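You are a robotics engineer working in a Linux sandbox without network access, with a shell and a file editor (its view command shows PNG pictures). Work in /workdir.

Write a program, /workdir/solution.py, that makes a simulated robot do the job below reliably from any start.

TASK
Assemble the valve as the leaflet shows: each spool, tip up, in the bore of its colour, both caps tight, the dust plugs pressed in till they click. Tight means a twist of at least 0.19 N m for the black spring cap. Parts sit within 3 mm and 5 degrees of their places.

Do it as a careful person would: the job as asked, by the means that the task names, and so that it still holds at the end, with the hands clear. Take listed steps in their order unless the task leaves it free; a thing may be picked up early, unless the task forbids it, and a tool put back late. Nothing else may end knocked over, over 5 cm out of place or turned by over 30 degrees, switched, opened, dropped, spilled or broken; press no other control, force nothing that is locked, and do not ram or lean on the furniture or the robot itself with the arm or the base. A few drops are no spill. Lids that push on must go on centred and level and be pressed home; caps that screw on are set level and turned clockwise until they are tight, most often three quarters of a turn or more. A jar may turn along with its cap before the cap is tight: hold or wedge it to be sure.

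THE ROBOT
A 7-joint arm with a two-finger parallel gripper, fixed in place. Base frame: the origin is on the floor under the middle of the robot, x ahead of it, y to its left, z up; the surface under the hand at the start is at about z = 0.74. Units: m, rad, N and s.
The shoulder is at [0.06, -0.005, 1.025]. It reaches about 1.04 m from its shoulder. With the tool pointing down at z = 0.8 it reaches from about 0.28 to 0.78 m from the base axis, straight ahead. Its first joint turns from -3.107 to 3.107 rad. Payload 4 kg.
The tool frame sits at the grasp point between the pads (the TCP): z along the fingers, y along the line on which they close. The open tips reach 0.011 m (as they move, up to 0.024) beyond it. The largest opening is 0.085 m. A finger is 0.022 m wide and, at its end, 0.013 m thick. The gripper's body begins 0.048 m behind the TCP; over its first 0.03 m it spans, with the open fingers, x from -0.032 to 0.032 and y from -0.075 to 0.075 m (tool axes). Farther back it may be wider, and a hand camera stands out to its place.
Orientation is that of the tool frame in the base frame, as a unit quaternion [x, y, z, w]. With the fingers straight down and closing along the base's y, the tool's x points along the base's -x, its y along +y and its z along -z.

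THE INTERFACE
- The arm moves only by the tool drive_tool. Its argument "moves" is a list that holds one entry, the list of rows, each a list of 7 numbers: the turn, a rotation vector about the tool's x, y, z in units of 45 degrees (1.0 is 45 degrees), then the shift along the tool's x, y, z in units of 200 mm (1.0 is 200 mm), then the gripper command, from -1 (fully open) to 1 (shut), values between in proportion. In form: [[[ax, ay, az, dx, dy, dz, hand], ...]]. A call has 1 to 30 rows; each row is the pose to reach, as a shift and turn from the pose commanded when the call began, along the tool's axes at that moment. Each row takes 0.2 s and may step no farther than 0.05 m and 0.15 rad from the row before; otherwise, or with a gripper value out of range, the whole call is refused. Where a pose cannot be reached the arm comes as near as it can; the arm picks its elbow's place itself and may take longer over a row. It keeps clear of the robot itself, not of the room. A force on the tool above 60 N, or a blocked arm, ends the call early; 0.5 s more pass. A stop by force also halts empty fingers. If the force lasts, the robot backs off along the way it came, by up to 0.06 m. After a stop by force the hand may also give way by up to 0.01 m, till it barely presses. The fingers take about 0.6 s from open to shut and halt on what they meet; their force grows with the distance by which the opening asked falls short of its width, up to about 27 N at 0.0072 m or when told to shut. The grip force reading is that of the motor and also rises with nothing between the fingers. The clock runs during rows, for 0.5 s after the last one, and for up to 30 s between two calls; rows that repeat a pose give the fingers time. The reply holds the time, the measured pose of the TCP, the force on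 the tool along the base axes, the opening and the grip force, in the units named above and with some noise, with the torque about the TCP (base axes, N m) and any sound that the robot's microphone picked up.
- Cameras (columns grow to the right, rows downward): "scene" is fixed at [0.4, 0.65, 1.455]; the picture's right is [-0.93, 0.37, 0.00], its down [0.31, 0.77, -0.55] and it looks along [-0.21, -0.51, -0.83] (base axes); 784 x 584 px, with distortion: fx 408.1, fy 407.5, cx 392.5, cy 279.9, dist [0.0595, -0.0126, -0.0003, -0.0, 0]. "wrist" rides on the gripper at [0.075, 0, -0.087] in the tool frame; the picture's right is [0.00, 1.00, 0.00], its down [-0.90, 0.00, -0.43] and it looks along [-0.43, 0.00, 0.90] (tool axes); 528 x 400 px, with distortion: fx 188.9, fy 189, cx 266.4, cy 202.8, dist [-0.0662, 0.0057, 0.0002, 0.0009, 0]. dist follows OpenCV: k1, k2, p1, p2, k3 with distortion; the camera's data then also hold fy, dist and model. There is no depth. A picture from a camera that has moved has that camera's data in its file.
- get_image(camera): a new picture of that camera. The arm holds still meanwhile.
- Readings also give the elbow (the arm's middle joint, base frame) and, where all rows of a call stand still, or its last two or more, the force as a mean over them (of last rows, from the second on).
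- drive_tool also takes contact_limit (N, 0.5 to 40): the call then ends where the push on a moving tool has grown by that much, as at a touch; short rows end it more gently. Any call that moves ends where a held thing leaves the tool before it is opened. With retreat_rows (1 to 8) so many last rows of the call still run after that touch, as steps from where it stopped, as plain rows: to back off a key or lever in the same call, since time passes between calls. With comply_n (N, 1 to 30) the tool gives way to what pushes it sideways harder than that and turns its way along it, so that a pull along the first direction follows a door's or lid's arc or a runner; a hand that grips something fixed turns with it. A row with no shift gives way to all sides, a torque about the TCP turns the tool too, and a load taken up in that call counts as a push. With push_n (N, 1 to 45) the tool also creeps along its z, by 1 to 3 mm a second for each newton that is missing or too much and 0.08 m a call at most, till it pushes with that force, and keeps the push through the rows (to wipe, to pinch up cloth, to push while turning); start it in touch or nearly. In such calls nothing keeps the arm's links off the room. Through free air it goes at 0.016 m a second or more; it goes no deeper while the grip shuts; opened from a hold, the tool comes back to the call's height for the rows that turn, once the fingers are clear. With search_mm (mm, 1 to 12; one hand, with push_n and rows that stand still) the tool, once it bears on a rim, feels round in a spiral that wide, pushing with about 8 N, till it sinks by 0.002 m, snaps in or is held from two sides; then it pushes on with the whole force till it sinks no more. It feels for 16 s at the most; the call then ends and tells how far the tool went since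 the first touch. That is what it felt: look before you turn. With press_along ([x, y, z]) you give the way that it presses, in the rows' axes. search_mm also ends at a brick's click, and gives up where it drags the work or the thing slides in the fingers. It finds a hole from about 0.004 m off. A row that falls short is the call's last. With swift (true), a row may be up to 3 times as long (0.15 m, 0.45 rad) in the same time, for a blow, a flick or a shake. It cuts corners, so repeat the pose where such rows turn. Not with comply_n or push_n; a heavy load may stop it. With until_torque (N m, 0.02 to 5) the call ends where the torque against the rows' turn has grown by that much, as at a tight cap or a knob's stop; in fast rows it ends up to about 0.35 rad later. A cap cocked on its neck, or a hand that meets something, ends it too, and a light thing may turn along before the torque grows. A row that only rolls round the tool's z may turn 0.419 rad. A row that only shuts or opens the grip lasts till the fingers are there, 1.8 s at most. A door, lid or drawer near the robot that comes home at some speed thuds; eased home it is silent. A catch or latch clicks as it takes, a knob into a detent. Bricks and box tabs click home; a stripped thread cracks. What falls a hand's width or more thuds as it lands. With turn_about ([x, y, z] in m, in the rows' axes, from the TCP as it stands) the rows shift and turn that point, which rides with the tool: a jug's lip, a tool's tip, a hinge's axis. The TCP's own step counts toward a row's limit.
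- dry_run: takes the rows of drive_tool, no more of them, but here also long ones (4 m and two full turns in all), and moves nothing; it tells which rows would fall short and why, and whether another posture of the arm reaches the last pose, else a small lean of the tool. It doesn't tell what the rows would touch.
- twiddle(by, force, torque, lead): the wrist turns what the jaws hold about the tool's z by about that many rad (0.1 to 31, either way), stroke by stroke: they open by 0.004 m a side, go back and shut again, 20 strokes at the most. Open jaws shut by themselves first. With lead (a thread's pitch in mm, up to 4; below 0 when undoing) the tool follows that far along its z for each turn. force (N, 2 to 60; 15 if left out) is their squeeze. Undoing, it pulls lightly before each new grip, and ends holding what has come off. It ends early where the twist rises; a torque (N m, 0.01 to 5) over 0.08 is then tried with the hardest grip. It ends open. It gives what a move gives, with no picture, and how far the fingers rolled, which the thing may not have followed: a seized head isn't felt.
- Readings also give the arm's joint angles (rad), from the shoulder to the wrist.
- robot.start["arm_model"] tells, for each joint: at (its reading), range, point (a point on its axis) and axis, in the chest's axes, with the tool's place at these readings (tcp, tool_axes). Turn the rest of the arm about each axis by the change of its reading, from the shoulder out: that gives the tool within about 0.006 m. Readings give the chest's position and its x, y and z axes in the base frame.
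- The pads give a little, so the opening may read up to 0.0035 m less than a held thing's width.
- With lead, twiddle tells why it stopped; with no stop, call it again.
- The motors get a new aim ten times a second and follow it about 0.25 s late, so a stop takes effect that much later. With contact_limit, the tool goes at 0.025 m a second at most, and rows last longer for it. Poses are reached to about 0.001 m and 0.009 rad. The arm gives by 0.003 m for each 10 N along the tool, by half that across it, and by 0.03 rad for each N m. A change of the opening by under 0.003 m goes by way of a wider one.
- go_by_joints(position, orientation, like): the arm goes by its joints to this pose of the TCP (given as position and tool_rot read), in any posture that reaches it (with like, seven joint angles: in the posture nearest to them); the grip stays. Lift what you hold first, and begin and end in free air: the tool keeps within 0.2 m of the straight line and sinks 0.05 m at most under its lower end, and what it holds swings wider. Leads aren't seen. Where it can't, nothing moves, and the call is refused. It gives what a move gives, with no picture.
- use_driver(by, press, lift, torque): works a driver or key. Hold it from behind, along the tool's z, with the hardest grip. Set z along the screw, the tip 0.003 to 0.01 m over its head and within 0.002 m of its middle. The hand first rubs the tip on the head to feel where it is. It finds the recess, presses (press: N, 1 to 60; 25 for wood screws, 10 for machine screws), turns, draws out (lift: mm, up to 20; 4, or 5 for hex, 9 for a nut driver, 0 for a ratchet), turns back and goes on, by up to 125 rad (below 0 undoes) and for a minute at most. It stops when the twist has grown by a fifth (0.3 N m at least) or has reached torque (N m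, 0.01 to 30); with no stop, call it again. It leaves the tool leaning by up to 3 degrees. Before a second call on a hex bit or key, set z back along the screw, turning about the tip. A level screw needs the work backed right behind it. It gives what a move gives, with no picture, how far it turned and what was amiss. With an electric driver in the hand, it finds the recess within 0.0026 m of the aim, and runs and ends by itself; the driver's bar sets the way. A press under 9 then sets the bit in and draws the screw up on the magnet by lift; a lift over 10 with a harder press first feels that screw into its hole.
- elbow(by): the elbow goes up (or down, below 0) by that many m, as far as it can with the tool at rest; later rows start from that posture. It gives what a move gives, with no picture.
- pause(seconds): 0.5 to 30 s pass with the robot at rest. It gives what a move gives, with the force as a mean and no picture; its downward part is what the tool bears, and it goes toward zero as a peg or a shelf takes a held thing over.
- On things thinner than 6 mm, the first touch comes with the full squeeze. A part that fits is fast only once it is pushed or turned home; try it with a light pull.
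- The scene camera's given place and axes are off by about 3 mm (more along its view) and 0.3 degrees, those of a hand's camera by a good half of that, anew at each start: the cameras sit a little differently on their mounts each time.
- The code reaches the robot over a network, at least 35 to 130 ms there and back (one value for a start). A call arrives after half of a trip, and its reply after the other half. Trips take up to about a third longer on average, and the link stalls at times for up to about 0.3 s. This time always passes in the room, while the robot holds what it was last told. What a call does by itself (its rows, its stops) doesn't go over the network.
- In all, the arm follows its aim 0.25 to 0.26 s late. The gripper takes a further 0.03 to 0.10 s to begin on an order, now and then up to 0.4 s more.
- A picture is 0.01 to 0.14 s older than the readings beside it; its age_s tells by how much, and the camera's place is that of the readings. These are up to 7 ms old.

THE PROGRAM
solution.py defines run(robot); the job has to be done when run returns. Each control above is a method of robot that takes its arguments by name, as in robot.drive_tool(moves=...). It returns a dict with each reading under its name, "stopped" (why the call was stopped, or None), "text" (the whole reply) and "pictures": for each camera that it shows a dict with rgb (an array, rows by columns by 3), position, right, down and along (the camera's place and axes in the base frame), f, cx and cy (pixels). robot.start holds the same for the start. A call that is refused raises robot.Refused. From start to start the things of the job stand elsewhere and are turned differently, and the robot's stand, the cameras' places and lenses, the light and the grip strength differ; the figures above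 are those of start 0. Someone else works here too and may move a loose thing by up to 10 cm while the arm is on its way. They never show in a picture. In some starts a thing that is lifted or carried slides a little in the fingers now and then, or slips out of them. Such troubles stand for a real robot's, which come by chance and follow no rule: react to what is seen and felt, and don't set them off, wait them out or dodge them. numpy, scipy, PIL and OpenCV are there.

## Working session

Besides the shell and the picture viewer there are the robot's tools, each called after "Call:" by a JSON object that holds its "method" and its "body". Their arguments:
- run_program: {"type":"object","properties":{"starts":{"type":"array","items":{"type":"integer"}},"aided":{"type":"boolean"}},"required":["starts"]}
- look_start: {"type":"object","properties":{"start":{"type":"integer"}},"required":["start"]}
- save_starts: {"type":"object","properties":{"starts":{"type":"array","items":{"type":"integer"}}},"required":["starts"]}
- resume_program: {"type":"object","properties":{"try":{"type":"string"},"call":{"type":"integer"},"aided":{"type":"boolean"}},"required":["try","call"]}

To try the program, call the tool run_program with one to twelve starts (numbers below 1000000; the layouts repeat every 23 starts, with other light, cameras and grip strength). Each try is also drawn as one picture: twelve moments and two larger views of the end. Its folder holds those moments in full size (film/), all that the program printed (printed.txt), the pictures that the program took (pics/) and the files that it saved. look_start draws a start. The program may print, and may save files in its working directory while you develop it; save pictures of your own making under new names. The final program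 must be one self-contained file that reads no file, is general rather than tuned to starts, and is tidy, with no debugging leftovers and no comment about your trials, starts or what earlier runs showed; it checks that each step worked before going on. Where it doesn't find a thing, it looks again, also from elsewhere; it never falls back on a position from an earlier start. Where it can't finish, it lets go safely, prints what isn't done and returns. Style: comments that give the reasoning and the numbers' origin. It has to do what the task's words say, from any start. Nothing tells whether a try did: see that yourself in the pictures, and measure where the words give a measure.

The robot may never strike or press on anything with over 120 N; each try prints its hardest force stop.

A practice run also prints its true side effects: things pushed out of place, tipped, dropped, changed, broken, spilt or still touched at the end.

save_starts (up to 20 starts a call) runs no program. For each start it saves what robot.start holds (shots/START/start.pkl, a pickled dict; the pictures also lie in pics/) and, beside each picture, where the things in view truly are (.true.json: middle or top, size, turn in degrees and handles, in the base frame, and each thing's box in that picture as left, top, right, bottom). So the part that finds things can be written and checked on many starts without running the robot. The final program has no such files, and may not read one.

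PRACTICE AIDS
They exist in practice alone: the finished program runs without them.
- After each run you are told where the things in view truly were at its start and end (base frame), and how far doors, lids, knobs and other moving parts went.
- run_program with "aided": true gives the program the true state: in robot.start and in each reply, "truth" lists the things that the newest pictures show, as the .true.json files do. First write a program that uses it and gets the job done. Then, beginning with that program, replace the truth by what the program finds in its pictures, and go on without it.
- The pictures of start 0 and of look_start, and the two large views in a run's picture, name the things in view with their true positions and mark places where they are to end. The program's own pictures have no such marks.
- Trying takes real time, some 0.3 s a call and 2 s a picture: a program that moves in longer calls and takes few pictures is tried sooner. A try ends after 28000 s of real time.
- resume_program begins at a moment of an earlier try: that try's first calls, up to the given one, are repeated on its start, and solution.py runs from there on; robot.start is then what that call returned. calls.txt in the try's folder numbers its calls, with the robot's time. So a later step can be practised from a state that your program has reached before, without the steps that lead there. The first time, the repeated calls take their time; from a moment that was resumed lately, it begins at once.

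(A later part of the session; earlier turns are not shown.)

```bash
cd /workdir && cat build.sh && wc -l src/*.py && cat src/10_head.py src/20_view.py
```

```text
#!/bin/sh
cd /workdir; if [ "$1" = final ]; then cat src/*.py > solution.py; else cat src/*.py dev/wrap.py $1 > solution.py; fi; python3 -m py_compile solution.py && wc -l solution.py
  155 src/10_head.py
  114 src/20_view.py
  167 src/30_fit.py
   89 src/40_valve.py
  180 src/45_bench.py
  145 src/50_arm.py
  148 src/60_plan.py
  331 src/70_job.py
 1329 total
"""Assemble the twin spool valve: spools, wiper rings, springs, spring caps, dust plugs.

The hand camera does nearly all the measuring.  It is first calibrated on the valve's painted
rings; every part is then found by fitting its outline, gripped, measured again in the fingers,
fed into its place by feel, and looked at once more before the next step begins.
Units are m, rad, N and s; places are in the base frame unless a name says otherwise.
"""
from collections import namedtuple
from functools import lru_cache
from itertools import product

import cv2
import numpy as np
from scipy.ndimage import map_coordinates
from scipy.spatial.transform import Rotation

UP = np.array([0.0, 0.0, 1.0])
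TABLE_Z = 0.74                      # from the robot's description

# The valve, measured with the hand camera and by touch.  Its frame has the origin on the table
# midway between the bores, u from the blue bore to the yellow one, and v away from the ports.
VALVE_TOP = TABLE_Z + 0.085
BOSS_TOP = TABLE_Z + 0.095          # the threaded necks round the bores
BORES = {"blue": (-0.040, 0.0), "yellow": (0.040, 0.0)}
PORTS = [(-0.048, -0.0582), (0.0, -0.0582), (0.048, -0.0582)]
PORT_RADIUS = 0.0066
PAINT_RADII = (0.0224, 0.0275)      # the coloured ring painted round each bore
PAINT_TOP = VALVE_TOP + 0.00045

# The arm, from its description and its arm_model.
SHOULDER = np.array([0.06, -0.005, 1.025])
UPPER_ARM, FOREARM, WRIST_BEHIND_TCP = 0.421, 0.314, 0.3095
WRIST_REACH = 0.731                 # the elbow stays bent by 12 degrees
WRIST_NEAREST = 0.25                # the elbow folds no farther
# With the elbow up, the last joint is in the middle of its +-175 degrees when the hand camera
# looks back at the robot.  Headings keep 40 degrees away from either end.
SWING_MIDDLE, SWING_LIMIT = -np.pi, np.radians(135)
FULL_OPENING = 0.085

Box = namedtuple("Box", "centre axes half round", defaults=[False])     # round: a cylinder along z


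def unit(vector):
    return vector / np.linalg.norm(vector, axis=-1, keepdims=True)


def turn(rotation_vector):
    return Rotation.from_rotvec(rotation_vector).as_matrix()


def turn_between(axes_from, axes_to):
    """The rotation vector, in the first axes, that leads to the second."""
    return Rotation.from_matrix(axes_from.T @ axes_to).as_rotvec()


def wrap(angle):
    return (angle + np.pi) % (2 * np.pi) - np.pi


def at_height(point, z):
    return np.array([point[0], point[1], z])


def apart(a, b):
    """Distance between two places as seen from above."""
    return float(np.hypot(a[0] - b[0], a[1] - b[1]))


def tool_axes(heading, lean=0.0):
    """Fingers down, the camera looking toward `heading`, the tips leaning that way by `lean`.

    The line on which the fingers close stays level, so the pads lie flat on an upright part.
    """
    return turn(heading * UP) @ turn([0, -lean, 0]) @ np.diag([-1.0, 1.0, -1.0])


def heading_and_lean(axes):
    heading = np.arctan2(-axes[0, 1], axes[1, 1])
    return heading, np.arctan2(axes[:2, 2] @ [np.cos(heading), np.sin(heading)], -axes[2, 2])


def bearing(point):
    """Direction of a place as seen from the shoulder."""
    return np.arctan2(point[1] - SHOULDER[1], point[0] - SHOULDER[0])


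def swing(point, heading):
    """How far a heading turns the last joint from its middle when the tool is at `point`."""
    return wrap(heading - bearing(point) - SWING_MIDDLE)


def wrist_at(point, axes):
    """Where the arm's wrist is, from the shoulder, with the tool in a pose."""
    return point - WRIST_BEHIND_TCP * axes[:, 2] - SHOULDER


def within_reach(point, axes):
    """`point`, drawn level toward the shoulder as far as the arm's length demands."""
    wrist = wrist_at(point, axes)
    excess = np.hypot(*wrist[:2]) - np.sqrt(WRIST_REACH ** 2 - wrist[2] ** 2)
    return point - max(excess, 0.0) * unit(at_height(wrist, 0.0))


def tip_reach(opening):
    """How far the tips reach beyond the TCP: they swing on 57 mm links, from 11 to 24 mm."""
    return np.sqrt(0.0568 ** 2 - (opening / 2 - 0.0054) ** 2) - 0.0326


def span_box(low, high, origin=np.zeros(3), axes=np.eye(3)):
    """The box between two corners that are given in the frame (origin, axes)."""
    low, high = np.array(low, float), np.array(high, float)
    return Box(origin + axes @ (low + high) / 2, axes, np.abs(high - low) / 2)


def hand_boxes(opening, origin=np.zeros(3), axes=np.eye(3)):
    """The hand's bulk, pads first: from its description and from scene pictures of the hand."""
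    gap, tip = opening / 2, tip_reach(opening)
    spans = []
    for (x, inner, outer, back, front) in (
            (0.011, gap, gap + 0.013, tip - 0.040, tip),                 # pads
            (0.014, gap, gap + 0.031, tip - 0.060, tip - 0.040),         # knuckles
            (0.020, gap, gap + 0.012, -0.060, tip - 0.042),              # inner links
            (0.016, 0.030, 0.077, -0.096, -0.033)):                      # outer links
        spans += [((-x, side * inner, back), (x, side * outer, front)) for side in (1, -1)]
    spans += [((-0.020, -0.042, -0.100), (0.020, 0.042, -0.048)),        # body, bevelled
              ((-0.032, -0.042, -0.100), (0.032, 0.042, -0.057)),
              ((-0.038, -0.038, -0.140), (0.038, 0.038, -0.100)),        # flange
              ((-0.044, -0.044, -0.340), (0.044, 0.044, -0.140)),        # wrist
              ((-0.056, -0.018, -0.123), (-0.030, 0.018, -0.085)),       # cable box
              ((0.036, -0.015, -0.128), (0.101, 0.015, -0.084)),         # hand camera
              ((0.030, -0.046, -0.170), (0.082, 0.046, -0.137))]         # sensor head
    return [span_box(low, high, origin, axes) for low, high in spans]


def box_distance(box, points):
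    """Signed distance of points from a box."""
    local = (points - box.centre) @ box.axes
    excess = np.abs(local) - box.half
    if box.round:
        excess[..., 1] = np.hypot(local[..., 0], local[..., 1]) - box.half[0]
        excess = excess[..., 1:]
    return np.linalg.norm(np.maximum(excess, 0), axis=-1) + np.minimum(excess.max(axis=-1), 0)


def crosses(boxes, origin, rays, length=np.inf, margin=0.0):
    """Which rays meet any of the boxes within `length` times their own extent."""
    hit = np.zeros(len(rays), bool)
    for box in boxes:
        start, way = (origin - box.centre) @ box.axes, box.axes.T @ rays.T + 1e-12
        one, other = ((side * (box.half + margin) - start)[:, None] / way for side in (-1, 1))
        enter, leave = np.minimum(one, other).max(axis=0), np.maximum(one, other).min(axis=0)
        hit |= (enter < leave) & (leave > 0) & (enter < length)
    return hit


# ---------------------------------------------------------------------------- pictures

# Hue (degrees), its tolerance, and the least saturation, once the table counts as white.
# Blue needs more saturation than the valve's blue-grey paint has (0.3).
HUES = {"red": (-6, 16, 0.28), "orange": (22, 12, 0.28), "yellow": (50, 15, 0.28),
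        "green": (143, 38, 0.17), "blue": (226, 22, 0.42)}


def ramp(value, middle, width):
    return np.clip(0.5 + (value - middle) / width, 0, 1)


def sample(image, pixels, outside=0.0):
    """The image's values at pixels (column, row) of any array shape."""
    places = [pixels[..., 1], pixels[..., 0]]
    return map_coordinates(image, places, order=1, cval=outside, output=np.float32)


class View:
    """One picture with its camera, and the hand as it stood in it."""

    def __init__(self, picture, mount=np.zeros(6)):
        self.given = (np.array(picture["position"], float),
                      np.array([picture[name] for name in ("right", "down", "along")], float).T)
        self.lens = np.array([[picture["f"], 0, picture["cx"]],
                              [0, picture.get("fy", picture["f"]), picture["cy"]], [0, 0, 1]])
        self.lens[:2, 2] -= 0.5     # the camera's data count from a pixel's corner, arrays from its middle
        self.dist = np.array(picture.get("dist", np.zeros(5)), float)
        self.remount(mount)
        self.tcp, self.tool, self.hand = None, None, []
        # The table fills most of the brighter half, so dividing by it removes cast and exposure.
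        rgb = np.asarray(picture["rgb"], np.float32)
        level = rgb.sum(axis=2)
        self.rgb = rgb / np.median(rgb[level >= np.percentile(level, 55)], axis=0)
        self.hsv = cv2.cvtColor(cv2.GaussianBlur(self.rgb, (0, 0), 0.5), cv2.COLOR_RGB2HSV)
        self.tints = {}

    def hold(self, tcp, tool, opening):
        """Note the tool's pose in this picture, and the hand's boxes but for the camera's own."""
        self.tcp, self.tool = tcp, tool
        self.hand = [box for box in hand_boxes(opening, tcp, tool) if box_distance(box, self.origin) > 0.01]

    def remount(self, mount):
        """Correct the camera's given place and axes by a shift and a turn in its own frame."""
        origin, axes = self.given
        self.origin, self.axes = origin + axes @ mount[:3], axes @ turn(mount[3:])

    def project(self, points):
        x, y, depth = np.moveaxis((points - self.origin) @ self.axes, -1, 0)
        x, y = x / np.maximum(depth, 1e-4), y / np.maximum(depth, 1e-4)
        k1, k2, p1, p2, k3 = self.dist
        r2 = x * x + y * y
        # The lens model folds back far outside the picture; it is held at the corners' value.
        held = np.minimum(r2, 4.0)
        gain = 1 + held * (k1 + held * (k2 + held * k3))
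        flat = np.stack([x * gain + 2 * p1 * x * y + p2 * (held + 2 * x * x),
                         y * gain + 2 * p2 * x * y + p1 * (held + 2 * y * y)], axis=-1)
        flat = np.where(r2[..., None] < 9.0, flat, 9.0)
        return flat * np.diag(self.lens)[:2] + self.lens[:2, 2]

    def frames(self, points, border=3):
        """Which points fall into the picture, `border` px from its edges."""
        pixels = self.project(points)
        return np.all((pixels > border) & (pixels < np.array(self.rgb.shape[1::-1]) - 1 - border), axis=-1)

    def shows(self, points, blockers=(), colour=None):
        """Which points are in sight.  Black can't be told in front of a blocker's shade either."""
        clear = self.frames(points)
        rays, length = points[clear] - self.origin, np.inf if colour == "black" else 1.0
        clear[clear] = ~(crosses(self.hand, self.origin, rays, 1.0, 0.001)
                         | crosses(blockers, self.origin, rays, length, 0.001))
        return clear

    def tint(self, colour):
        """How surely each pixel has the colour, from 0 to 1, in light and in shade alike."""
        if colour not in self.tints:
            hue, saturation, value = cv2.split(self.hsv)
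            saturation = saturation * value / (value + 0.02)        # grain colours the darkest spots
            if colour == "black":
                # Black plastic has 0.25 of the table's brightness.  In a sheen it has up to 0.6,
                # like a shadow, but is then faintly blue, though less so than the valve.
                sheen = ramp(-value, -0.64, 0.1) * ramp(-np.abs(saturation - 0.16), -0.09, 0.04) \
                    * (np.abs(hue - 240) < 50)
                sure = np.maximum(ramp(-value, -0.4, 0.2) * ramp(-saturation, -0.45, 0.1), sheen)
            else:
                middle, tolerance, least = HUES[colour]
                off = np.abs((hue - middle + 180) % 360 - 180)
                sure = ramp(-off, -tolerance, 5) * ramp(saturation, least, 0.14)
            self.tints[colour] = sure.astype(np.float32)
        return self.tints[colour]

    def edges(self, pixels, normals, colour, window):
        """Distance along each normal to the edge of something of that colour, or nan.

        The colour only chooses among the edges.  Their place is the peak of the plain
        gradient, which blur and shade don't move.  With no colour the strongest one is taken.
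        """
        steps = np.arange(-window - 3, window + 3.1, 0.5)
        line = pixels[:, None] + steps[:, None] * normals[:, None]
        profile = np.stack([sample(self.rgb[..., c], line) for c in range(3)], axis=-1)
        slope = np.linalg.norm(profile[:, 6:-4] - profile[:, 4:-6], axis=-1)
        before, here, after = slope[:, :-2], slope[:, 1:-1], slope[:, 2:]
        score = np.where((here >= before) & (here > after) & (here > 0.025), np.sqrt(here), 0)
        if colour:
            tint = sample(self.tint(colour), line)
            within = np.maximum(tint[:, 2:-10], tint[:, 4:-8])          # 2 and 1 px inside
            beyond = (tint[:, 9:-3] + tint[:, 12:]) / 2                 # 1.5 and 3 px outside
            score = score * np.where(within - beyond > 0.3, within - beyond, 0)
        rows, best = np.arange(len(pixels)), score.argmax(axis=1)
        a, b, c = before[rows, best], here[rows, best], after[rows, best]
        offsets = steps[6:-6][best] + 0.25 * (a - c) / np.minimum(a - 2 * b + c, -1e-6)
        return np.where(score[rows, best] > 0, offsets, np.nan)
```

```bash
cd /workdir && cat src/30_fit.py src/40_valve.py
```

```text
# ---------------------------------------------------------------------------- outlines

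CIRCLE = np.array([[np.cos(a), np.sin(a), 0] for a in np.linspace(0, 2 * np.pi, 48, endpoint=False)])
EDGE_NOISE = 0.6                    # px; three times an edge's scatter, as neighbours err alike


def turned(*profile):
    """Points on the circles of a profile, given as (height, radius) in mm."""
    return np.concatenate([CIRCLE * radius + UP * height for height, radius in profile]) / 1000


class Kind:
    """A sort of thing: its colour, its size in mm, and convex pieces that make up its outline."""

    def __init__(self, name, colour, size, pieces=None, hole=()):
        self.name, self.colour, self.hole = name, colour, hole
        self.half = np.array(size) / 2000
        self.radius, self.height = self.half[0], 2 * self.half[2]
        self.round = pieces is not None
        corners = np.array(np.meshgrid(np.linspace(-1, 1, 9), [-1, 1], [0, 2])).reshape(3, -1).T
        self.pieces = pieces or [corners * self.half]


# Profiles are measured from close pictures, from the foot up.  A spool counts as its coloured tip.
SPOOLS = {colour: Kind(f"{colour} spool", colour, (22, 22, 100), [turned((91.2, 11), (99.5, 11))])
          for colour in BORES}
RING = Kind("wiper ring", "orange", (31, 31, 9),
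            [turned((0.3, 14.8), (1, 15.6), (8, 15.6), (8.7, 14.8))],
            hole=(turned((1, 11.2)), turned((8, 11.2))))
SPRING = Kind("spring", "green", (29, 29, 30),
              [turned((0.8, 13.3), (1.8, 14.3), (28.2, 14.3), (29.2, 13.3))])
CAP = Kind("spring cap", "black", (44, 44, 55), [turned((0, 21.7), (52.5, 21.7), (55, 19.2))])
PLUG = Kind("dust plug", "red", (21, 21, 25),
            [turned((0.7, 6), (8.5, 6)), turned((8.5, 10.5), (10.7, 10.5)), turned((10.7, 8), (24.7, 8))])
PALLET = Kind("pallet", "black", (150, 70, 35))
RACK = Kind("rack", "black", (150, 50, 18))


class Part:
    """A thing at a place: the middle of its foot, and axes whose z runs from foot to top."""

    def __init__(self, kind, foot, axes=np.eye(3)):
        self.kind, self.foot, self.axes = kind, np.array(foot, float), axes
        self.axis = axes[:, 2]
        self.middle = self.at(kind.height / 2)
        self.match = 0.0            # share of the outline in sight that lay on edges of its colour
        self.seen = 0.0             # how much outline was in sight, in whole outlines

    def at(self, height):
        return self.foot + height * self.axis

    def upright(self):
        return self.axis[2] > 0.9

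    def lying(self):
        return abs(self.axis[2]) <= 0.9

    def bottom(self):
        """The height of a round part's lowest point."""
        return self.middle[2] - self.kind.half[2] * abs(self.axis[2]) - self.kind.radius * np.hypot(*self.axis[:2])

    def box(self):
        return Box(self.middle, self.axes, self.kind.half, self.kind.round)

    def carried(self, origin, axes):
        """The part, known in the frame (origin, axes), in the frame in which these are given."""
        return Part(self.kind, origin + axes @ self.foot, axes @ self.axes)

    def relative_to(self, origin, axes):
        return self.carried(-axes.T @ origin, axes.T)


def contour(view, points):
    """The outline of the points' hull: places on it, their pixels, and outward normals."""
    pixels = view.project(points)
    corners = cv2.convexHull(pixels.astype(np.float32), returnPoints=False)[:, 0]
    loop = np.append(corners, corners[0])
    along = np.append(0, np.cumsum(np.linalg.norm(np.diff(pixels[loop], axis=0), axis=1)))
    marks = np.linspace(0, along[-1], int(np.clip(along[-1] / 1.5, 16, 120)), endpoint=False)
    places = np.stack([np.interp(marks, along, column) for column in points[loop].T], axis=1)
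    pixels = view.project(places)
    tangents = np.roll(pixels, -1, axis=0) - np.roll(pixels, 1, axis=0) + 1e-9
    normals = unit(tangents[:, ::-1] * [1, -1])
    outward = np.sign(np.sum(normals * (pixels - pixels.mean(axis=0))))
    return places, pixels, normals * outward


def depth_in(outline, pixels):
    """How many px each pixel lies inside a contour."""
    _, border, normals = outline
    return np.min(np.sum(border * normals, axis=1) - pixels @ normals.T, axis=1)


def silhouette(view, part):
    """Places on a part's outline in a view and their normals, which point away from the part."""
    pieces, openings = ([contour(view, part.foot + points @ part.axes.T) for points in shapes]
                        for shapes in (part.kind.pieces, part.kind.hole))
    places, normals = [], []
    for piece in pieces:
        free = np.all([depth_in(other, piece[1]) < 0.1 for other in pieces], axis=0)
        places.append(piece[0][free])
        normals.append(piece[2][free])
    # One looks through a hole where its upper and its lower opening overlap.
    for opening, other in zip(openings, openings[::-1]):
        free = depth_in(other, opening[1]) > 0
        places.append(opening[0][free])
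        normals.append(-opening[2][free])
    return np.concatenate(places), np.concatenate(normals)


def adjust(misfit, values, spread):
    """One robust least-squares step on values whose prior is 0 +- spread.

    `misfit` gives px; edges that are far off (other things' edges) lose their weight.
    """
    start = misfit(values)
    slopes = np.stack([(misfit(values + 1e-5 * step) - start) / 1e-5
                       for step in np.eye(len(values))], axis=1)
    change = np.zeros(len(values))
    for tolerance in (4, 2, 1, 0.7, 0.5, 0.5, 0.5):
        weights = 1 / (1 + ((start + slopes @ change) / tolerance) ** 2) / EDGE_NOISE ** 2
        weighted = slopes.T * weights
        change = -np.linalg.solve(weighted @ slopes + np.diag(spread ** -2.0),
                                  weighted @ start + values / spread ** 2)
    return values + change


def fit_part(views, guess, spread, blockers=(), frame=np.eye(3), pivot=None, windows=(5, 3, 2)):
    """Lay a part's outline on the edges in the views.

    `spread` tells how far the guess may be off: three shifts along the axes of `frame` and three
    turns about them through `pivot`.  The outline may also swell by a fraction of a pixel.
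    """
    pivot = guess.middle if pivot is None else pivot
    spread = np.append(np.maximum(spread, 1e-6), 0.3)
    values = np.zeros(7)

    def posed(values):
        spin = turn(frame @ values[3:6])
        return guess.carried(pivot - spin @ pivot + frame @ values[:3], spin)

    def misfit(values):
        part = posed(values)
        return values[6] + np.concatenate([
            np.sum((view.project(part.foot + local @ part.axes.T) - edges) * normals, axis=1)
            for view, local, normals, edges in found])

    views = [view for view in views if view.frames(guess.at(0.9 * guess.kind.height), -20)]
    for window in windows:
        part, found, seen, count = posed(values), [], 0.0, 0
        for view in views:
            places, normals = silhouette(view, part)
            clear = view.shows(places, blockers, part.kind.colour)
            seen, count = seen + clear.mean(), count + clear.sum()
            pixels = view.project(places)
            edges = pixels + view.edges(pixels, normals, part.kind.colour, window)[:, None] * normals
            good = clear & np.isfinite(edges[:, 0])
            found.append((view, (places[good] - part.foot) @ part.axes, normals[good], edges[good]))
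        if sum(len(entry[1]) for entry in found) < 6:
            part.seen = seen
            return part
        values = adjust(misfit, values, spread)
    part = posed(values)
    part.match, part.seen = np.sum(np.abs(misfit(values)) < 0.8) / count, seen
    return part


# ---------------------------------------------------------------------------- the valve

class Valve:
    """Where the valve stands.  `side` is 1 if the ports lie right of the line blue to yellow."""

    def __init__(self, middle, yaw, side=1):
        self.middle, self.yaw, self.side = at_height(middle, 0.0), yaw, side
        self.axes = turn(yaw * UP) * [1, side, 1]

    def place(self, u, v, z):
        return self.middle + np.stack(np.broadcast_arrays(u, v, z), axis=-1) @ self.axes.T

    def local(self, points):
        return (points - self.middle) @ self.axes

    def boxes(self):
        """The body and its two feet with their bolts."""
        return [span_box(low, high, self.middle, self.axes) for low, high in (
            ((-0.075, -0.079, TABLE_Z), (0.075, 0.031, VALVE_TOP)),
            ((-0.099, -0.062, TABLE_Z), (0.099, 0.015, TABLE_Z + 0.014)))]


def peaks(score, least, spacing):
    """Indices of the local maxima over `least`, the best first."""
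    top = (score == cv2.dilate(score, np.ones((spacing, spacing)))) & (score > least)
    return [tuple(index) for index in np.argwhere(top)[np.argsort(-score[top])]]


def spot_valve(view):
    """(score, valve) for the best pair of a blue and a yellow ring at the valve's height."""
    grid = np.stack(np.broadcast_arrays(*np.ogrid[-0.3:1.0:0.002, -0.9:0.9:0.002], VALVE_TOP), axis=-1)
    red, green, blue = cv2.split(view.rgb)
    yellowness = ((red + green) / 2 - blue) / (view.rgb.mean(axis=2) + 0.15)
    radius = np.hypot(*np.mgrid[-18:19, -18:19]) * 0.002
    paint = np.abs(radius - np.mean(PAINT_RADII)) < 0.0022
    beside = np.abs(np.abs(radius - 0.0255) - 0.0065) < 0.002
    score = cv2.filter2D(sample(yellowness, view.project(grid)), -1,
                         paint / paint.sum() - beside / beside.sum())
    best = (0.0, None)
    for first in peaks(-score, 0.03, 9)[:15]:
        for second in peaks(score, 0.03, 9)[:15]:
            span, both = grid[second] - grid[first], min(-score[first], score[second])
            if abs(np.linalg.norm(span) - 0.080) < 0.006 and both > best[0]:
                best = (both, Valve(grid[first] + span / 2, np.arctan2(span[1], span[0])))
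    return best


def fit_valve(views, guess, mount, spread, covers=(), windows=(5, 3, 2, 2)):
    """Fit the valve's place and the hand camera's mount together to the rings and ports.

    `spread` is the doubt in the mount's six values and in the valve's x, y and yaw; views from
    several places and headings tell the two apart.  `covers` are parts that may hide marks.
    Returns the valve, the mount and the share of the marks in sight that lay on edges.
    """
    marks = [((*BORES[colour], PAINT_TOP), radius, colour, outward)
             for colour in BORES for radius, outward in zip(PAINT_RADII, (-1, 1))]
    marks += [((*port, VALVE_TOP), PORT_RADIUS, None, 1) for port in PORTS]
    bulks = [guess.place(*bore, VALVE_TOP) + turned((0, 19), (10, 17)) for bore in BORES.values()]
    bulks += [part.at(np.array([[[0]], [[part.kind.height]]])) + part.kind.radius * CIRCLE @ part.axes.T
              for part in covers]
    values = np.zeros(9)

    def posed(values):
        for view in views:
            view.remount(mount + values[:6])
        return Valve(guess.middle + [*values[6:8], 0], guess.yaw + values[8], guess.side)

    def misfit(values):
        valve = posed(values)
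        return np.concatenate([np.sum((view.project(valve.place(*local.T)) - edges) * normals, axis=1)
                               for view, local, normals, edges in found])

    for window in windows:
        valve, found, count = posed(values), [], 0
        for view in views:
            hidden = [contour(view, bulk.reshape(-1, 3)) for bulk in bulks]
            for centre, radius, colour, outward in marks:
                places, pixels, normals = contour(view, valve.place(*centre) + radius * CIRCLE)
                clear = view.shows(places) & np.all([depth_in(h, pixels) < -1 for h in hidden], axis=0)
                offsets = view.edges(pixels, outward * normals, colour, window)
                good = clear & np.isfinite(offsets) & (colour is not None or window < 3)
                count += clear.sum()
                found.append((view, valve.local(places[good]), normals[good],
                              (pixels + outward * offsets[:, None] * normals)[good]))
        values = adjust(misfit, values, np.maximum(spread, 1e-6))
    match = np.sum(np.abs(misfit(values)) < 0.8) / max(count, 1)
    return posed(values), mount + values[:6], match
```

```bash
cd /workdir && cat src/45_bench.py src/50_arm.py
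```

```text
# ---------------------------------------------------------------------------- the bench

CELL = 0.003                        # of the plan on which things are searched for
STOCK = {SPOOLS["blue"]: 1, SPOOLS["yellow"]: 1, PALLET: 1, RACK: 1, RING: 2, SPRING: 2, PLUG: 3, CAP: 2}
SPOOL_SINK = 0.022                  # a spool stands this deep in its pallet
LEAFLET = (0.420, 0.193, 0.265)     # its width, and how far back and up its top edge lies


def stencil(reach, yaw=0.0):
    """Coordinates of a square patch of the plan, in a frame turned by `yaw`."""
    u, v = np.mgrid[-int(reach / CELL):int(reach / CELL) + 1, -int(reach / CELL):int(reach / CELL) + 1] * CELL
    return u * np.cos(yaw) + v * np.sin(yaw), v * np.cos(yaw) - u * np.sin(yaw)


def mean_over(plan, patch):
    return cv2.filter2D(plan, -1, patch / patch.sum(), borderType=cv2.BORDER_CONSTANT)


def mosaic(views, images, points, blockers, colour=None):
    """The mean of the images at each point over the views that show it, and where any does."""
    values = np.array([sample(image, view.project(points)) for view, image in zip(views, images)])
    clear, lit = np.zeros(values.shape, bool), values.any(axis=0)
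    clear[:, lit] = [view.shows(points[lit], blockers, colour) for view in views]
    return np.sum(values * clear, axis=0) / clear.sum(axis=0).clip(1), clear.any(axis=0)


class Bench:
    """What stands where on the table, as far as the pictures have shown."""

    def __init__(self, valve):
        self.valve = valve
        self.grid = valve.place(*np.ogrid[-0.6:0.6:CELL, -0.3:0.4:CELL], 0.0)
        self.leaflet = []           # its box, if it stands near enough to be seen
        self.bare = None            # where the plan showed nothing but table
        self.loose = []
        self.fitted = []

    def fixtures(self):
        return self.valve.boxes() + self.leaflet

    def obstacles(self, *but):
        necks = [Box(self.valve.place(*bore, VALVE_TOP), np.eye(3),
                     np.array([0.017, 0.017, BOSS_TOP - VALVE_TOP]), True) for bore in BORES.values()]
        return self.fixtures() + necks + [part.box() for part in self.loose + self.fitted
                                          if part not in but]

    def ground(self, points):
        """Height of the level surface under each point."""
        height = np.full(points.shape[:-1], TABLE_Z)
        for box in self.valve.boxes() + [part.box() for part in self.loose if not part.kind.round]:
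            over = np.all(np.abs((points - box.centre) @ box.axes)[..., :2] < box.half[:2], axis=-1)
            height[over] = np.maximum(height[over], box.centre[2] + box.half[2])
        return height

    def missing(self, kind):
        return STOCK[kind] - sum(part.kind is kind for part in self.loose + self.fitted)

    def nearest(self, kind, place):
        return min((part for part in self.loose if part.kind is kind),
                   key=lambda part: apart(part.middle, place), default=None)

    def free_spots(self):
        """Places with 4 cm of bare table round them, and how far each is from anything."""
        inland = cv2.distanceTransform(self.bare.astype(np.uint8), cv2.DIST_L2, 5) * CELL
        spots = self.grid[::7, ::7][inland[::7, ::7] > 0.04] + (TABLE_Z + 0.01) * UP
        clearances = np.min([box_distance(box, spots) for box in self.obstacles()], axis=0)
        return spots[clearances > 0.06], clearances[clearances > 0.06]

    def chart(self, views):
        """Find the bare table and the leaflet's foot: paper and floor are bluer than the table."""
        points, blockers = self.grid + TABLE_Z * UP, self.valve.boxes()
        blueness, known = mosaic(views, [(view.rgb[..., 2] - view.rgb[..., 0]) / (view.hsv[..., 2] + 0.05)
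                                         for view in views], points, blockers)
        blueness -= np.median(blueness[known])
        self.bare = known & (np.abs(blueness) < 0.05)
        paper, best = (ramp(blueness, 0.06, 0.06) * known).astype(np.float32), 0.15
        behind = self.valve.local(self.grid)[..., 1] > 0.04
        for yaw in np.radians(np.arange(-24, 25, 1.5)):
            u, v = stencil(0.215, yaw)
            strip = (np.abs(u) < LEAFLET[0] / 2) & (np.abs(v) < 0.010)
            score = behind * (mean_over(2 * paper - known, strip & (v > 0))
                              - mean_over(paper, strip & (v < 0)))
            if score.max() > best:
                best, foot = score.max(), points[np.unravel_index(score.argmax(), score.shape)]
                slope = turn([-np.arctan2(*LEAFLET[1:]), 0, 0])
                self.leaflet = [span_box((-0.22, -0.005, 0), (0.22, 0.12, np.hypot(*LEAFLET[1:])),
                                         foot, self.valve.axes @ turn(yaw * UP) @ slope)]

    def candidates(self, views, kind):
        """Places where a patch of the kind's colour and size stands out, the best first."""
        spools = [part.foot for part in self.loose if part.kind.colour in BORES]
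        if kind is PALLET and len(spools) == 2 and abs(apart(*spools) - 0.070) < 0.005:
            return [(np.mean(spools, axis=0), np.arctan2(*(spools[1] - spools[0])[1::-1]))]
        # A cap's side mirrors the table, so it is sought by its top, like a spool by its tip.
        height = 0.105 if kind.colour in BORES else kind.height if kind is CAP else kind.height / 2
        near = np.any([np.linalg.norm((self.grid - view.origin)[..., :2], axis=-1)
                       < 1.8 * (view.origin[2] - TABLE_Z) for view in views], axis=0)
        points = self.grid[near]
        points[:, 2] = height + (self.ground(points) if kind.round and kind.colour not in BORES else TABLE_Z)
        blockers = self.fixtures() + [part.box() for part in self.loose + self.fitted
                                      if kind.colour in (part.kind.colour, "black")]
        plan = np.zeros(near.shape, np.float32)
        plan[near] = mosaic(views, [view.tint(kind.colour) for view in views], points,
                            blockers, kind.colour)[0]
        found = []
        for yaw in [0] if kind.round else np.radians(np.arange(0, 180, 6)):
            u, v = stencil(kind.radius + 0.025, yaw)
            out = np.hypot(u, v) - kind.radius if kind.round else \
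                np.maximum(np.abs(u) - kind.half[0], np.abs(v) - kind.half[1])
            score = mean_over(plan, out < -0.001) - mean_over(plan, (out > 0.005) & (out < 0.02))
            found += [(score[index], self.grid[index], self.valve.yaw + self.valve.side * yaw)
                      for index in peaks(score, 0.12, 7)[:8]]
        return [entry[1:] for entry in sorted(found, key=lambda entry: -entry[0])[:8]]

    def refit(self, views, part, shift=0.005, lift=0.0005, **options):
        """Fit a thing that stands or lies on the bench near its given place."""
        stands = part.kind.round and abs(part.axis[2]) > 0.9
        frame = np.eye(3) if stands or not part.kind.round else \
            turn(np.arctan2(part.axis[1], part.axis[0]) * UP)
        tilt = 0.1 if part.kind.round and not stands else 0
        others = [other.box() for other in self.loose + self.fitted
                  if other.kind is not part.kind or apart(other.middle, part.middle) > part.kind.radius]
        if part.kind.colour in BORES or part.foot[2] > TABLE_Z + 0.01:
            others = [box for box in others if box.round]
        fixtures = self.fixtures() if part.middle[2] < VALVE_TOP or part.kind.colour != "black" else []
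        return fit_part(views, part, [shift, shift, lift, 0, tilt, 0 if stands else 0.3],
                        fixtures + others, frame, **options)

    def identify(self, views, kind, place, yaw):
        """The pose, upright or not, that best explains the patch at a place."""
        ground = float(self.ground(place)) if kind.round else TABLE_Z
        if kind.colour in BORES and any(part.kind is PALLET and apart(part.foot, place) < 0.05
                                        for part in self.loose):
            ground = TABLE_Z + PALLET.height - SPOOL_SINK
        lift = (0.01 if len(views) > 1 else 0.001) if kind.round else 0
        best = self.refit(views, Part(kind, at_height(place, ground), turn(yaw * UP)), 0.01, lift,
                          windows=(8, 5, 3, 2))
        if best.match < 0.85 and kind in (SPRING, CAP, PLUG):
            others = [turn(azimuth * UP) @ turn([0, np.radians(95 if kind is PLUG else 90), 0])
                      for azimuth in np.radians(np.arange(0, 360 if kind is PLUG else 180, 30))]
            for axes in others + [turn([np.pi, 0, 0])] * (kind is PLUG):
                middle = at_height(place, ground + (kind.radius if axes[2, 2] > -0.9 else kind.height / 2))
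                other = self.refit(views, Part(kind, middle - axes[:, 2] * kind.height / 2, axes), 0.01, 0.002)
                if other.match > best.match + (0.1 if best.upright() else 0) and other.seen > 0.4:
                    best = other
        return best

    def search(self, views):
        """Look in the views for whatever has no known place."""
        for kind in STOCK:
            if self.missing(kind) <= 0:
                continue
            tried, found = [], []
            for place, yaw in self.candidates(views, kind):
                if all(apart(place, other) > 0.012 for other in tried):
                    part = self.identify(views, kind, place, yaw)
                    tried.append(place)
                    if part.match > 0.55 and part.seen > 0.4:
                        found.append(part)
                        tried.append(part.middle)
                if sum(part.match > 0.75 and part.seen > 0.9 for part in found) >= self.missing(kind):
                    break
            for part in sorted(found, key=lambda part: -part.match * min(part.seen, 1)):
                if self.missing(kind) > 0 and all(
                        other.kind is not kind or apart(other.middle, part.middle) > kind.radius
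                        for other in self.loose + self.fitted):
                    self.loose.append(part)

    def update(self, views):
        """Follow what the views show: keep what stands where it stood, and seek the rest."""
        for part in list(self.loose):
            now = self.refit(views, part, 0.003, windows=(4, 2))
            if now.seen > 0.5 and now.match < 0.35:
                self.loose.remove(part)
            elif now.seen > 0.3 and now.match > 0.5 and any(
                    apart(view.origin, part.middle) < 0.2 for view in views):
                self.loose[self.loose.index(part)] = now
        self.search(views)


# ---------------------------------------------------------------------------- the arm

SIDE_GIVE = 0.00015                 # m for each N across the tool, from the robot's description


class Trouble(Exception):
    """A step didn't work; the text says what was seen or felt."""


class Arm:
    """Turns goals in the base frame into rows, and keeps track of the commanded pose."""

    def __init__(self, robot):
        self.robot = robot
        self.reply = robot.start
        self.offset = np.zeros(3)   # by which the readings differ from the camera's places
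        self.aim, self.aim_axes = self.pose()
        self.opening = FULL_OPENING
        self.gripped = None         # the width of what the fingers hold
        self.heard = ""

    def pose(self):
        return (np.array(self.reply["position"], float) - self.offset,
                Rotation.from_quat(self.reply["tool_rot"]).as_matrix())

    def force(self):
        return np.array(self.reply.get("mean force", self.reply["wrist_force"]), float)

    def take_over(self, reply):
        """Go on from where a call left the tool that didn't end on its aim."""
        self.reply = reply
        self.aim, self.aim_axes = self.pose()

    def drive(self, poses, **options):
        """Run through poses (point, axes), one row each.  True if the tool got to the last."""
        command = float(np.clip(1 - 2 * self.opening / FULL_OPENING, -1, 1))
        for first in range(0, len(poses), 30):
            batch = poses[first:first + 30]
            rows = [[*(turn_between(self.aim_axes, axes) / (np.pi / 4)).tolist(),
                     *(self.aim_axes.T @ (point - self.aim) / 0.2).tolist(), command]
                    for point, axes in batch]
            self.reply = self.robot.drive_tool(moves=[rows], **options)
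            self.heard += str(self.reply.get("heard", ""))
            stop, point, goal = self.reply["stopped"] or "", self.pose()[0], batch[-1][0]
            # The arm strays by up to 4 mm; more than that means the aim is no longer known.
            arrived = not stop and np.linalg.norm(point - goal) < 0.012
            if "row's line" in stop:
                way = unit(goal - self.aim + 1e-9)
                self.aim = self.aim + way * ((point - self.aim) @ way)
            elif arrived:
                self.aim, self.aim_axes = batch[-1]
                if np.linalg.norm(point - goal) > 0.004:
                    self.aim = point
            else:
                self.take_over(self.reply)
            if self.gripped and ("left the tool" in stop or self.reply["grip_width"] < self.gripped / 2):
                self.gripped = None
                raise Trouble("it slipped out of the fingers")
            if not arrived:
                return False
        return True

    def line(self, point, axes=None, step=0.03, rest=0, **options):
        """Go straight to a pose in rows of `step`, then stand still for `rest` rows."""
        axes = self.aim_axes if axes is None else axes
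        shift, spin = point - self.aim, turn_between(self.aim_axes, axes)
        count = int(np.ceil(max(np.linalg.norm(shift) / step, np.linalg.norm(spin) / 0.12, 0.5)))
        poses = [(self.aim + shift * t, self.aim_axes @ turn(spin * t))
                 for t in np.arange(1, count + 1) / count]
        return self.drive(poses + poses[-1:] * rest, **options)

    def plumb(self, point, step=0.01, rest=0, **options):
        """Go up or down to a place, keeping over it as far as the arm's length allows."""
        count = int(np.ceil(abs(point[2] - self.aim[2]) / step + 1e-6))
        poses = [(within_reach(at_height(point, z), self.aim_axes), self.aim_axes)
                 for z in np.linspace(self.aim[2], point[2], count + 1)[1:]]
        return self.drive(poses + poses[-1:] * rest, **options)

    def travel(self, point, heading, lean, height):
        """Rise to `height`, cross over to the pose, come down on it and let the arm settle.

        The heading is blended as the last joint's angle, so that joint never meets its end.
        Start and end are eased, which spares a held part and lets the arm settle sooner.
        """
        start = self.aim
        start_heading, start_lean = heading_and_lean(self.aim_axes)
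        joint = self.reply["joint angles"][6]
        start_swing = joint + wrap(swing(start, start_heading) - joint)
        corners = np.array([
            [*start, start_swing, start_lean],
            [*start[:2], max(start[2], height), start_swing, start_lean],
            [*point[:2], max(point[2], height), swing(point, heading), lean],
            [*point, swing(point, heading), lean]])
        # Rows may be 0.05 m and 0.15 rad long; the bearing's own change takes up the rest.
        rows = np.max(np.abs(np.diff(corners, axis=0)) / [0.026, 0.026, 0.026, 0.11, 0.07], axis=1)
        marks = np.concatenate([[0], np.cumsum(np.ceil(rows - 0.05).clip(1e-6))])
        times = np.unique(np.concatenate([np.arange(1, marks[-1]), [0.3, marks[-1] - 0.3]]).clip(0))
        poses, last = [], (self.aim, self.aim_axes)
        for t in [*times, marks[-1]]:
            *place, spin, tilt = [np.interp(t, marks, column) for column in corners.T]
            axes = tool_axes(bearing(place) + SWING_MIDDLE + spin, tilt)
            place = within_reach(np.array(place), axes)
            shift, twist = place - last[0], turn_between(last[1], axes)
            count = int(max(np.linalg.norm(shift) / 0.048, np.linalg.norm(twist) / 0.145)) + 1
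            poses += [(last[0] + shift * k / count, last[1] @ turn(twist * k / count))
                      for k in range(1, count + 1)]
            last = (place, axes)
        if not self.drive(poses + poses[-1:] * 3):
            raise Trouble(f"the arm didn't get there ({self.reply['stopped'] or 'out of reach'})")

    def set_opening(self, opening):
        """Open or shut the fingers on the spot; the call lasts till they are there."""
        self.opening, self.gripped = opening, None
        self.drive([(self.aim, self.aim_axes)])
        return self.reply["grip_width"]

    def centre(self, point, lever=np.zeros(3), axes=None, tolerance=0.0006, tries=3):
        """Bring a point that rides on the tool, `lever` from the TCP, to `point`.

        The joints stick and slip by up to a millimetre.  The readings show what is left, and it
        is put down to the aim, so that the next moves keep the correction.
        """
        axes = self.aim_axes if axes is None else axes
        goal = point - axes @ lever
        self.line(goal, axes, step=0.006, rest=1)
        for _ in range(tries):
            tcp, axes = self.pose()
            miss = point - tcp - axes @ lever
            if np.hypot(*miss[:2]) < tolerance and abs(miss[2]) < 0.001:
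                break
            self.aim = self.aim - 0.8 * miss
            self.line(goal, rest=1)

    def feel_down(self, force):
        """Let the arm feel round for a hole under the held part and push the part in."""
        self.drive([(self.aim, self.aim_axes)] * 5, push_n=force, search_mm=3,
                   press_along=(self.aim_axes.T @ -UP).tolist())
        self.aim = self.pose()[0]

    def ease(self):
        """Give way to what pushes the hand aside."""
        self.line(self.aim, rest=3)
        self.line(self.aim + SIDE_GIVE * at_height(self.force(), 0.0), rest=1)
```

```bash
cd /workdir && cat src/60_plan.py
```

```text
# ---------------------------------------------------------------------------- grips

# How the pads take each kind: its width there; the heights over its foot at which the tips may
# end, the best first; and how far from its foot it is taken when it lies.  The heights leave room
# for the seat: a spool sinks 74 mm into its bore, and a plug's tips stay over its flange.  A lying
# part is taken so that its foot, not a pad, meets the table when it is stood up.
Hold = namedtuple("Hold", "width heights station")
HOLDS = {**{kind: Hold(0.022, [0.077], 0.062) for kind in SPOOLS.values()},
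         RING: Hold(0.031, [0.002, 0.0045], 0.018), SPRING: Hold(0.029, [0.005, 0.017], 0.021),
         CAP: Hold(0.044, [0.026, 0.036], 0.034), PLUG: Hold(0.016, [0.012, 0.016], 0.024)}
PAD_HALF_WIDTH = 0.011
LEANS = np.radians([0, -2.5, 2.5, -7, 7, -14, 14, -21, 21, -28, 28, -35, 35])
# A part is turned by a quarter when it is taken leaning one way and set down leaning the other.
TURNING_LEANS = np.radians([-50, -45, -41, 41, 45, 50])
MOST_LEAN = np.radians(56)
SWINGS = np.linspace(-SWING_LIMIT, SWING_LIMIT, 37)

Grip = namedtuple("Grip", "point heading lean opening room")


@lru_cache(maxsize=None)
def hand_skin(opening):
    """Points on the hand's boxes, 4 mm apart on the pads and 10 mm or more elsewhere."""
    points = []
    for index, box in enumerate(hand_boxes(opening)):
        counts = np.ceil(2 * box.half / (0.004 if index < 2 else 0.010)).clip(1, 10).astype(int) + 1
        grid = np.stack(np.meshgrid(*(np.linspace(-1, 1, n) for n in counts)), axis=-1).reshape(-1, 3)
        points.append(box.centre + grid[np.abs(grid).max(axis=1) == 1] * box.half)
    return np.concatenate(points)


def room_for_hand(point, axes, opening, obstacles):
    """The least distance from the hand to anything.

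    Everything here is widest at its foot, so the way straight down to a pose has no less room.
    """
    skin = hand_skin(round(opening, 3))
    points = point + skin @ axes.T
    room = points[skin[:, 2] < -0.02, 2].min() - TABLE_Z
    for box in obstacles:
        if box_distance(box, point) < 0.3:
            room = min(room, box_distance(box, points).min())
    return room


def reachable(point, axes):
    """Whether the arm, elbow up, gets to a pose with every joint well inside its range."""
    wrist = wrist_at(point, axes)
    span = np.linalg.norm(wrist)
    if span > WRIST_REACH or np.hypot(*wrist[:2]) < WRIST_NEAREST:
        return False
    hinge = unit(np.cross(UP, wrist))
    droop = np.arccos((span ** 2 + FOREARM ** 2 - UPPER_ARM ** 2) / (2 * span * FOREARM))
    forearm = turn(droop * hinge) @ wrist / span
    bend, pivot = np.arccos(forearm @ axes[:, 2]), unit(np.cross(forearm, axes[:, 2]) + 1e-9)
    # A nearly straight wrist spins its joints; 2.1 rad is its limit; the last joint needs a margin.
    return 0.3 < bend < 1.95 and pivot @ hinge > -0.2 and -pivot @ axes[:, 1] > np.cos(np.radians(150))


def roomiest(choices, obstacles):
    """Of (cost, point, heading, lean, opening), the cheapest once want of room is priced in."""
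    best, least = None, np.inf
    for cost, point, heading, lean, opening in sorted(choices, key=lambda choice: choice[0]):
        if cost >= least:
            break
        axes = tool_axes(heading, lean)
        # The hand must be able to rise over the pose, and is steadier with the arm not stretched.
        stretch = np.linalg.norm(wrist_at(point + 0.05 * UP, axes)) - WRIST_REACH
        cost += 50 * max(stretch + 0.012, 0)
        if cost < least and stretch < 0.002 and reachable(point, axes) \
                and abs(swing(point, heading)) < SWING_LIMIT + 0.3:
            room = room_for_hand(point, axes, opening, obstacles)
            # Room counts up to 8 mm, and far more below the 2.5 mm that the arm may stray.
            cost += 150 * max(0.008 - room, 0) + 1500 * max(0.0025 - room, 0)
            if cost < least:
                best, least = Grip(point, heading, lean, opening, room), cost
    return best


def upright_lean(axis):
    """The lean of the hand at which a part stands upright whose axis is given in the tool's frame."""
    return np.arctan2(-axis[0], -axis[2])


def setting_down(axis):
    """The hand's lean that sets a held part down best, and the quarter turns it then lacks."""
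    options = [(abs(quarters), wrap(upright_lean(axis) - quarters * np.pi / 2)) for quarters in (0, 1, -1, 2)]
    return next((lean, quarters) for quarters, lean in options if abs(lean) < MOST_LEAN)


def plan_grip(part, obstacles):
    """How to take a part: fingers down if it stands and there is room and reach, else leaning."""
    width, heights, station = HOLDS[part.kind]
    base, leans = part.foot, LEANS
    headings = bearing(part.foot) + SWING_MIDDLE + SWINGS
    if not part.upright():
        leans, width = np.append(LEANS, TURNING_LEANS), 2 * part.kind.radius
        base, heights = part.at(part.kind.height), [max(part.kind.height - 0.016, 0.002)]
    if part.lying():
        base, heights = part.at(station) - part.kind.radius * UP, [max(part.kind.radius - 0.013, 0.002)]
        headings = np.arctan2(part.axis[1], part.axis[0]) + np.array([0, np.pi])
    choices = []
    for lean, heading, (rank, height), offset, gap in product(
            leans, headings, enumerate(heights), (0, -0.005, 0.005), (0.008, 0.003)):
        if lean and offset:
            continue
        axes = tool_axes(heading, lean)
        cost = (4 * abs(lean) if part.upright() else abs(lean) + 4 * setting_down(part.axis @ axes)[1]) \
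            + 0.15 * abs(swing(base, heading)) + 0.8 * rank + 0.5 * (gap < 0.005) + 0.9 * bool(offset)
        # A leaning pad meets the part near its lower corner, so that it still covers some height.
        offset += 0.75 * PAD_HALF_WIDTH * np.sin(2 * lean)
        rise = height + (PAD_HALF_WIDTH - abs(offset)) * abs(np.sin(lean))
        point = base + rise * UP - axes @ [offset, 0, tip_reach(width)]
        choices.append((cost, point, heading, lean, min(width + 2 * gap, FULL_OPENING)))
    return roomiest(choices, obstacles)


def plan_placing(held, foot, obstacles):
    """How to hold the hand so that a held part, known in the tool's frame, stands at `foot`."""
    lean, choices = upright_lean(held.axis), []
    for spin in SWINGS:
        heading = bearing(foot) + SWING_MIDDLE + spin
        choices.append((0.15 * abs(spin), foot - tool_axes(heading, lean) @ held.foot, heading, lean,
                        HOLDS[held.kind].width + 0.010))
    return roomiest(choices, obstacles)


def plan_parking(held, bench, near):
    """How to set a held part down on free table, as upright as its grip allows."""
    lean, quarters = setting_down(held.axis)
    spots, clearances = bench.free_spots()
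    choices = []
    for spot, clearance in zip(spots, clearances):
        # 0.5 m from the shoulder the hand can lean both ways; 0.1 m of clearance lets it.
        cost = 2 * apart(spot, near) + 6 * abs(apart(spot, SHOULDER) - 0.5) + 40 * max(0.1 - clearance, 0)
        for spin in SWINGS[::2]:
            heading = bearing(spot) + SWING_MIDDLE + spin
            axes = tool_axes(heading, lean)
            part = held.carried(np.zeros(3), axes)
            point = at_height(spot - part.middle, TABLE_Z - part.bottom())
            # What is still to be turned must lie so that the hand can lean over its top end.
            later = tool_axes(heading, -np.pi / 4 * np.sign(part.axis[:2] @ [np.cos(heading), np.sin(heading)]))
            if quarters == 0 or reachable(point, later):
                choices.append((cost + 0.15 * abs(spin), point, heading, lean,
                                min(2 * held.kind.radius + 0.012, FULL_OPENING)))
    return roomiest(choices, bench.obstacles())
```

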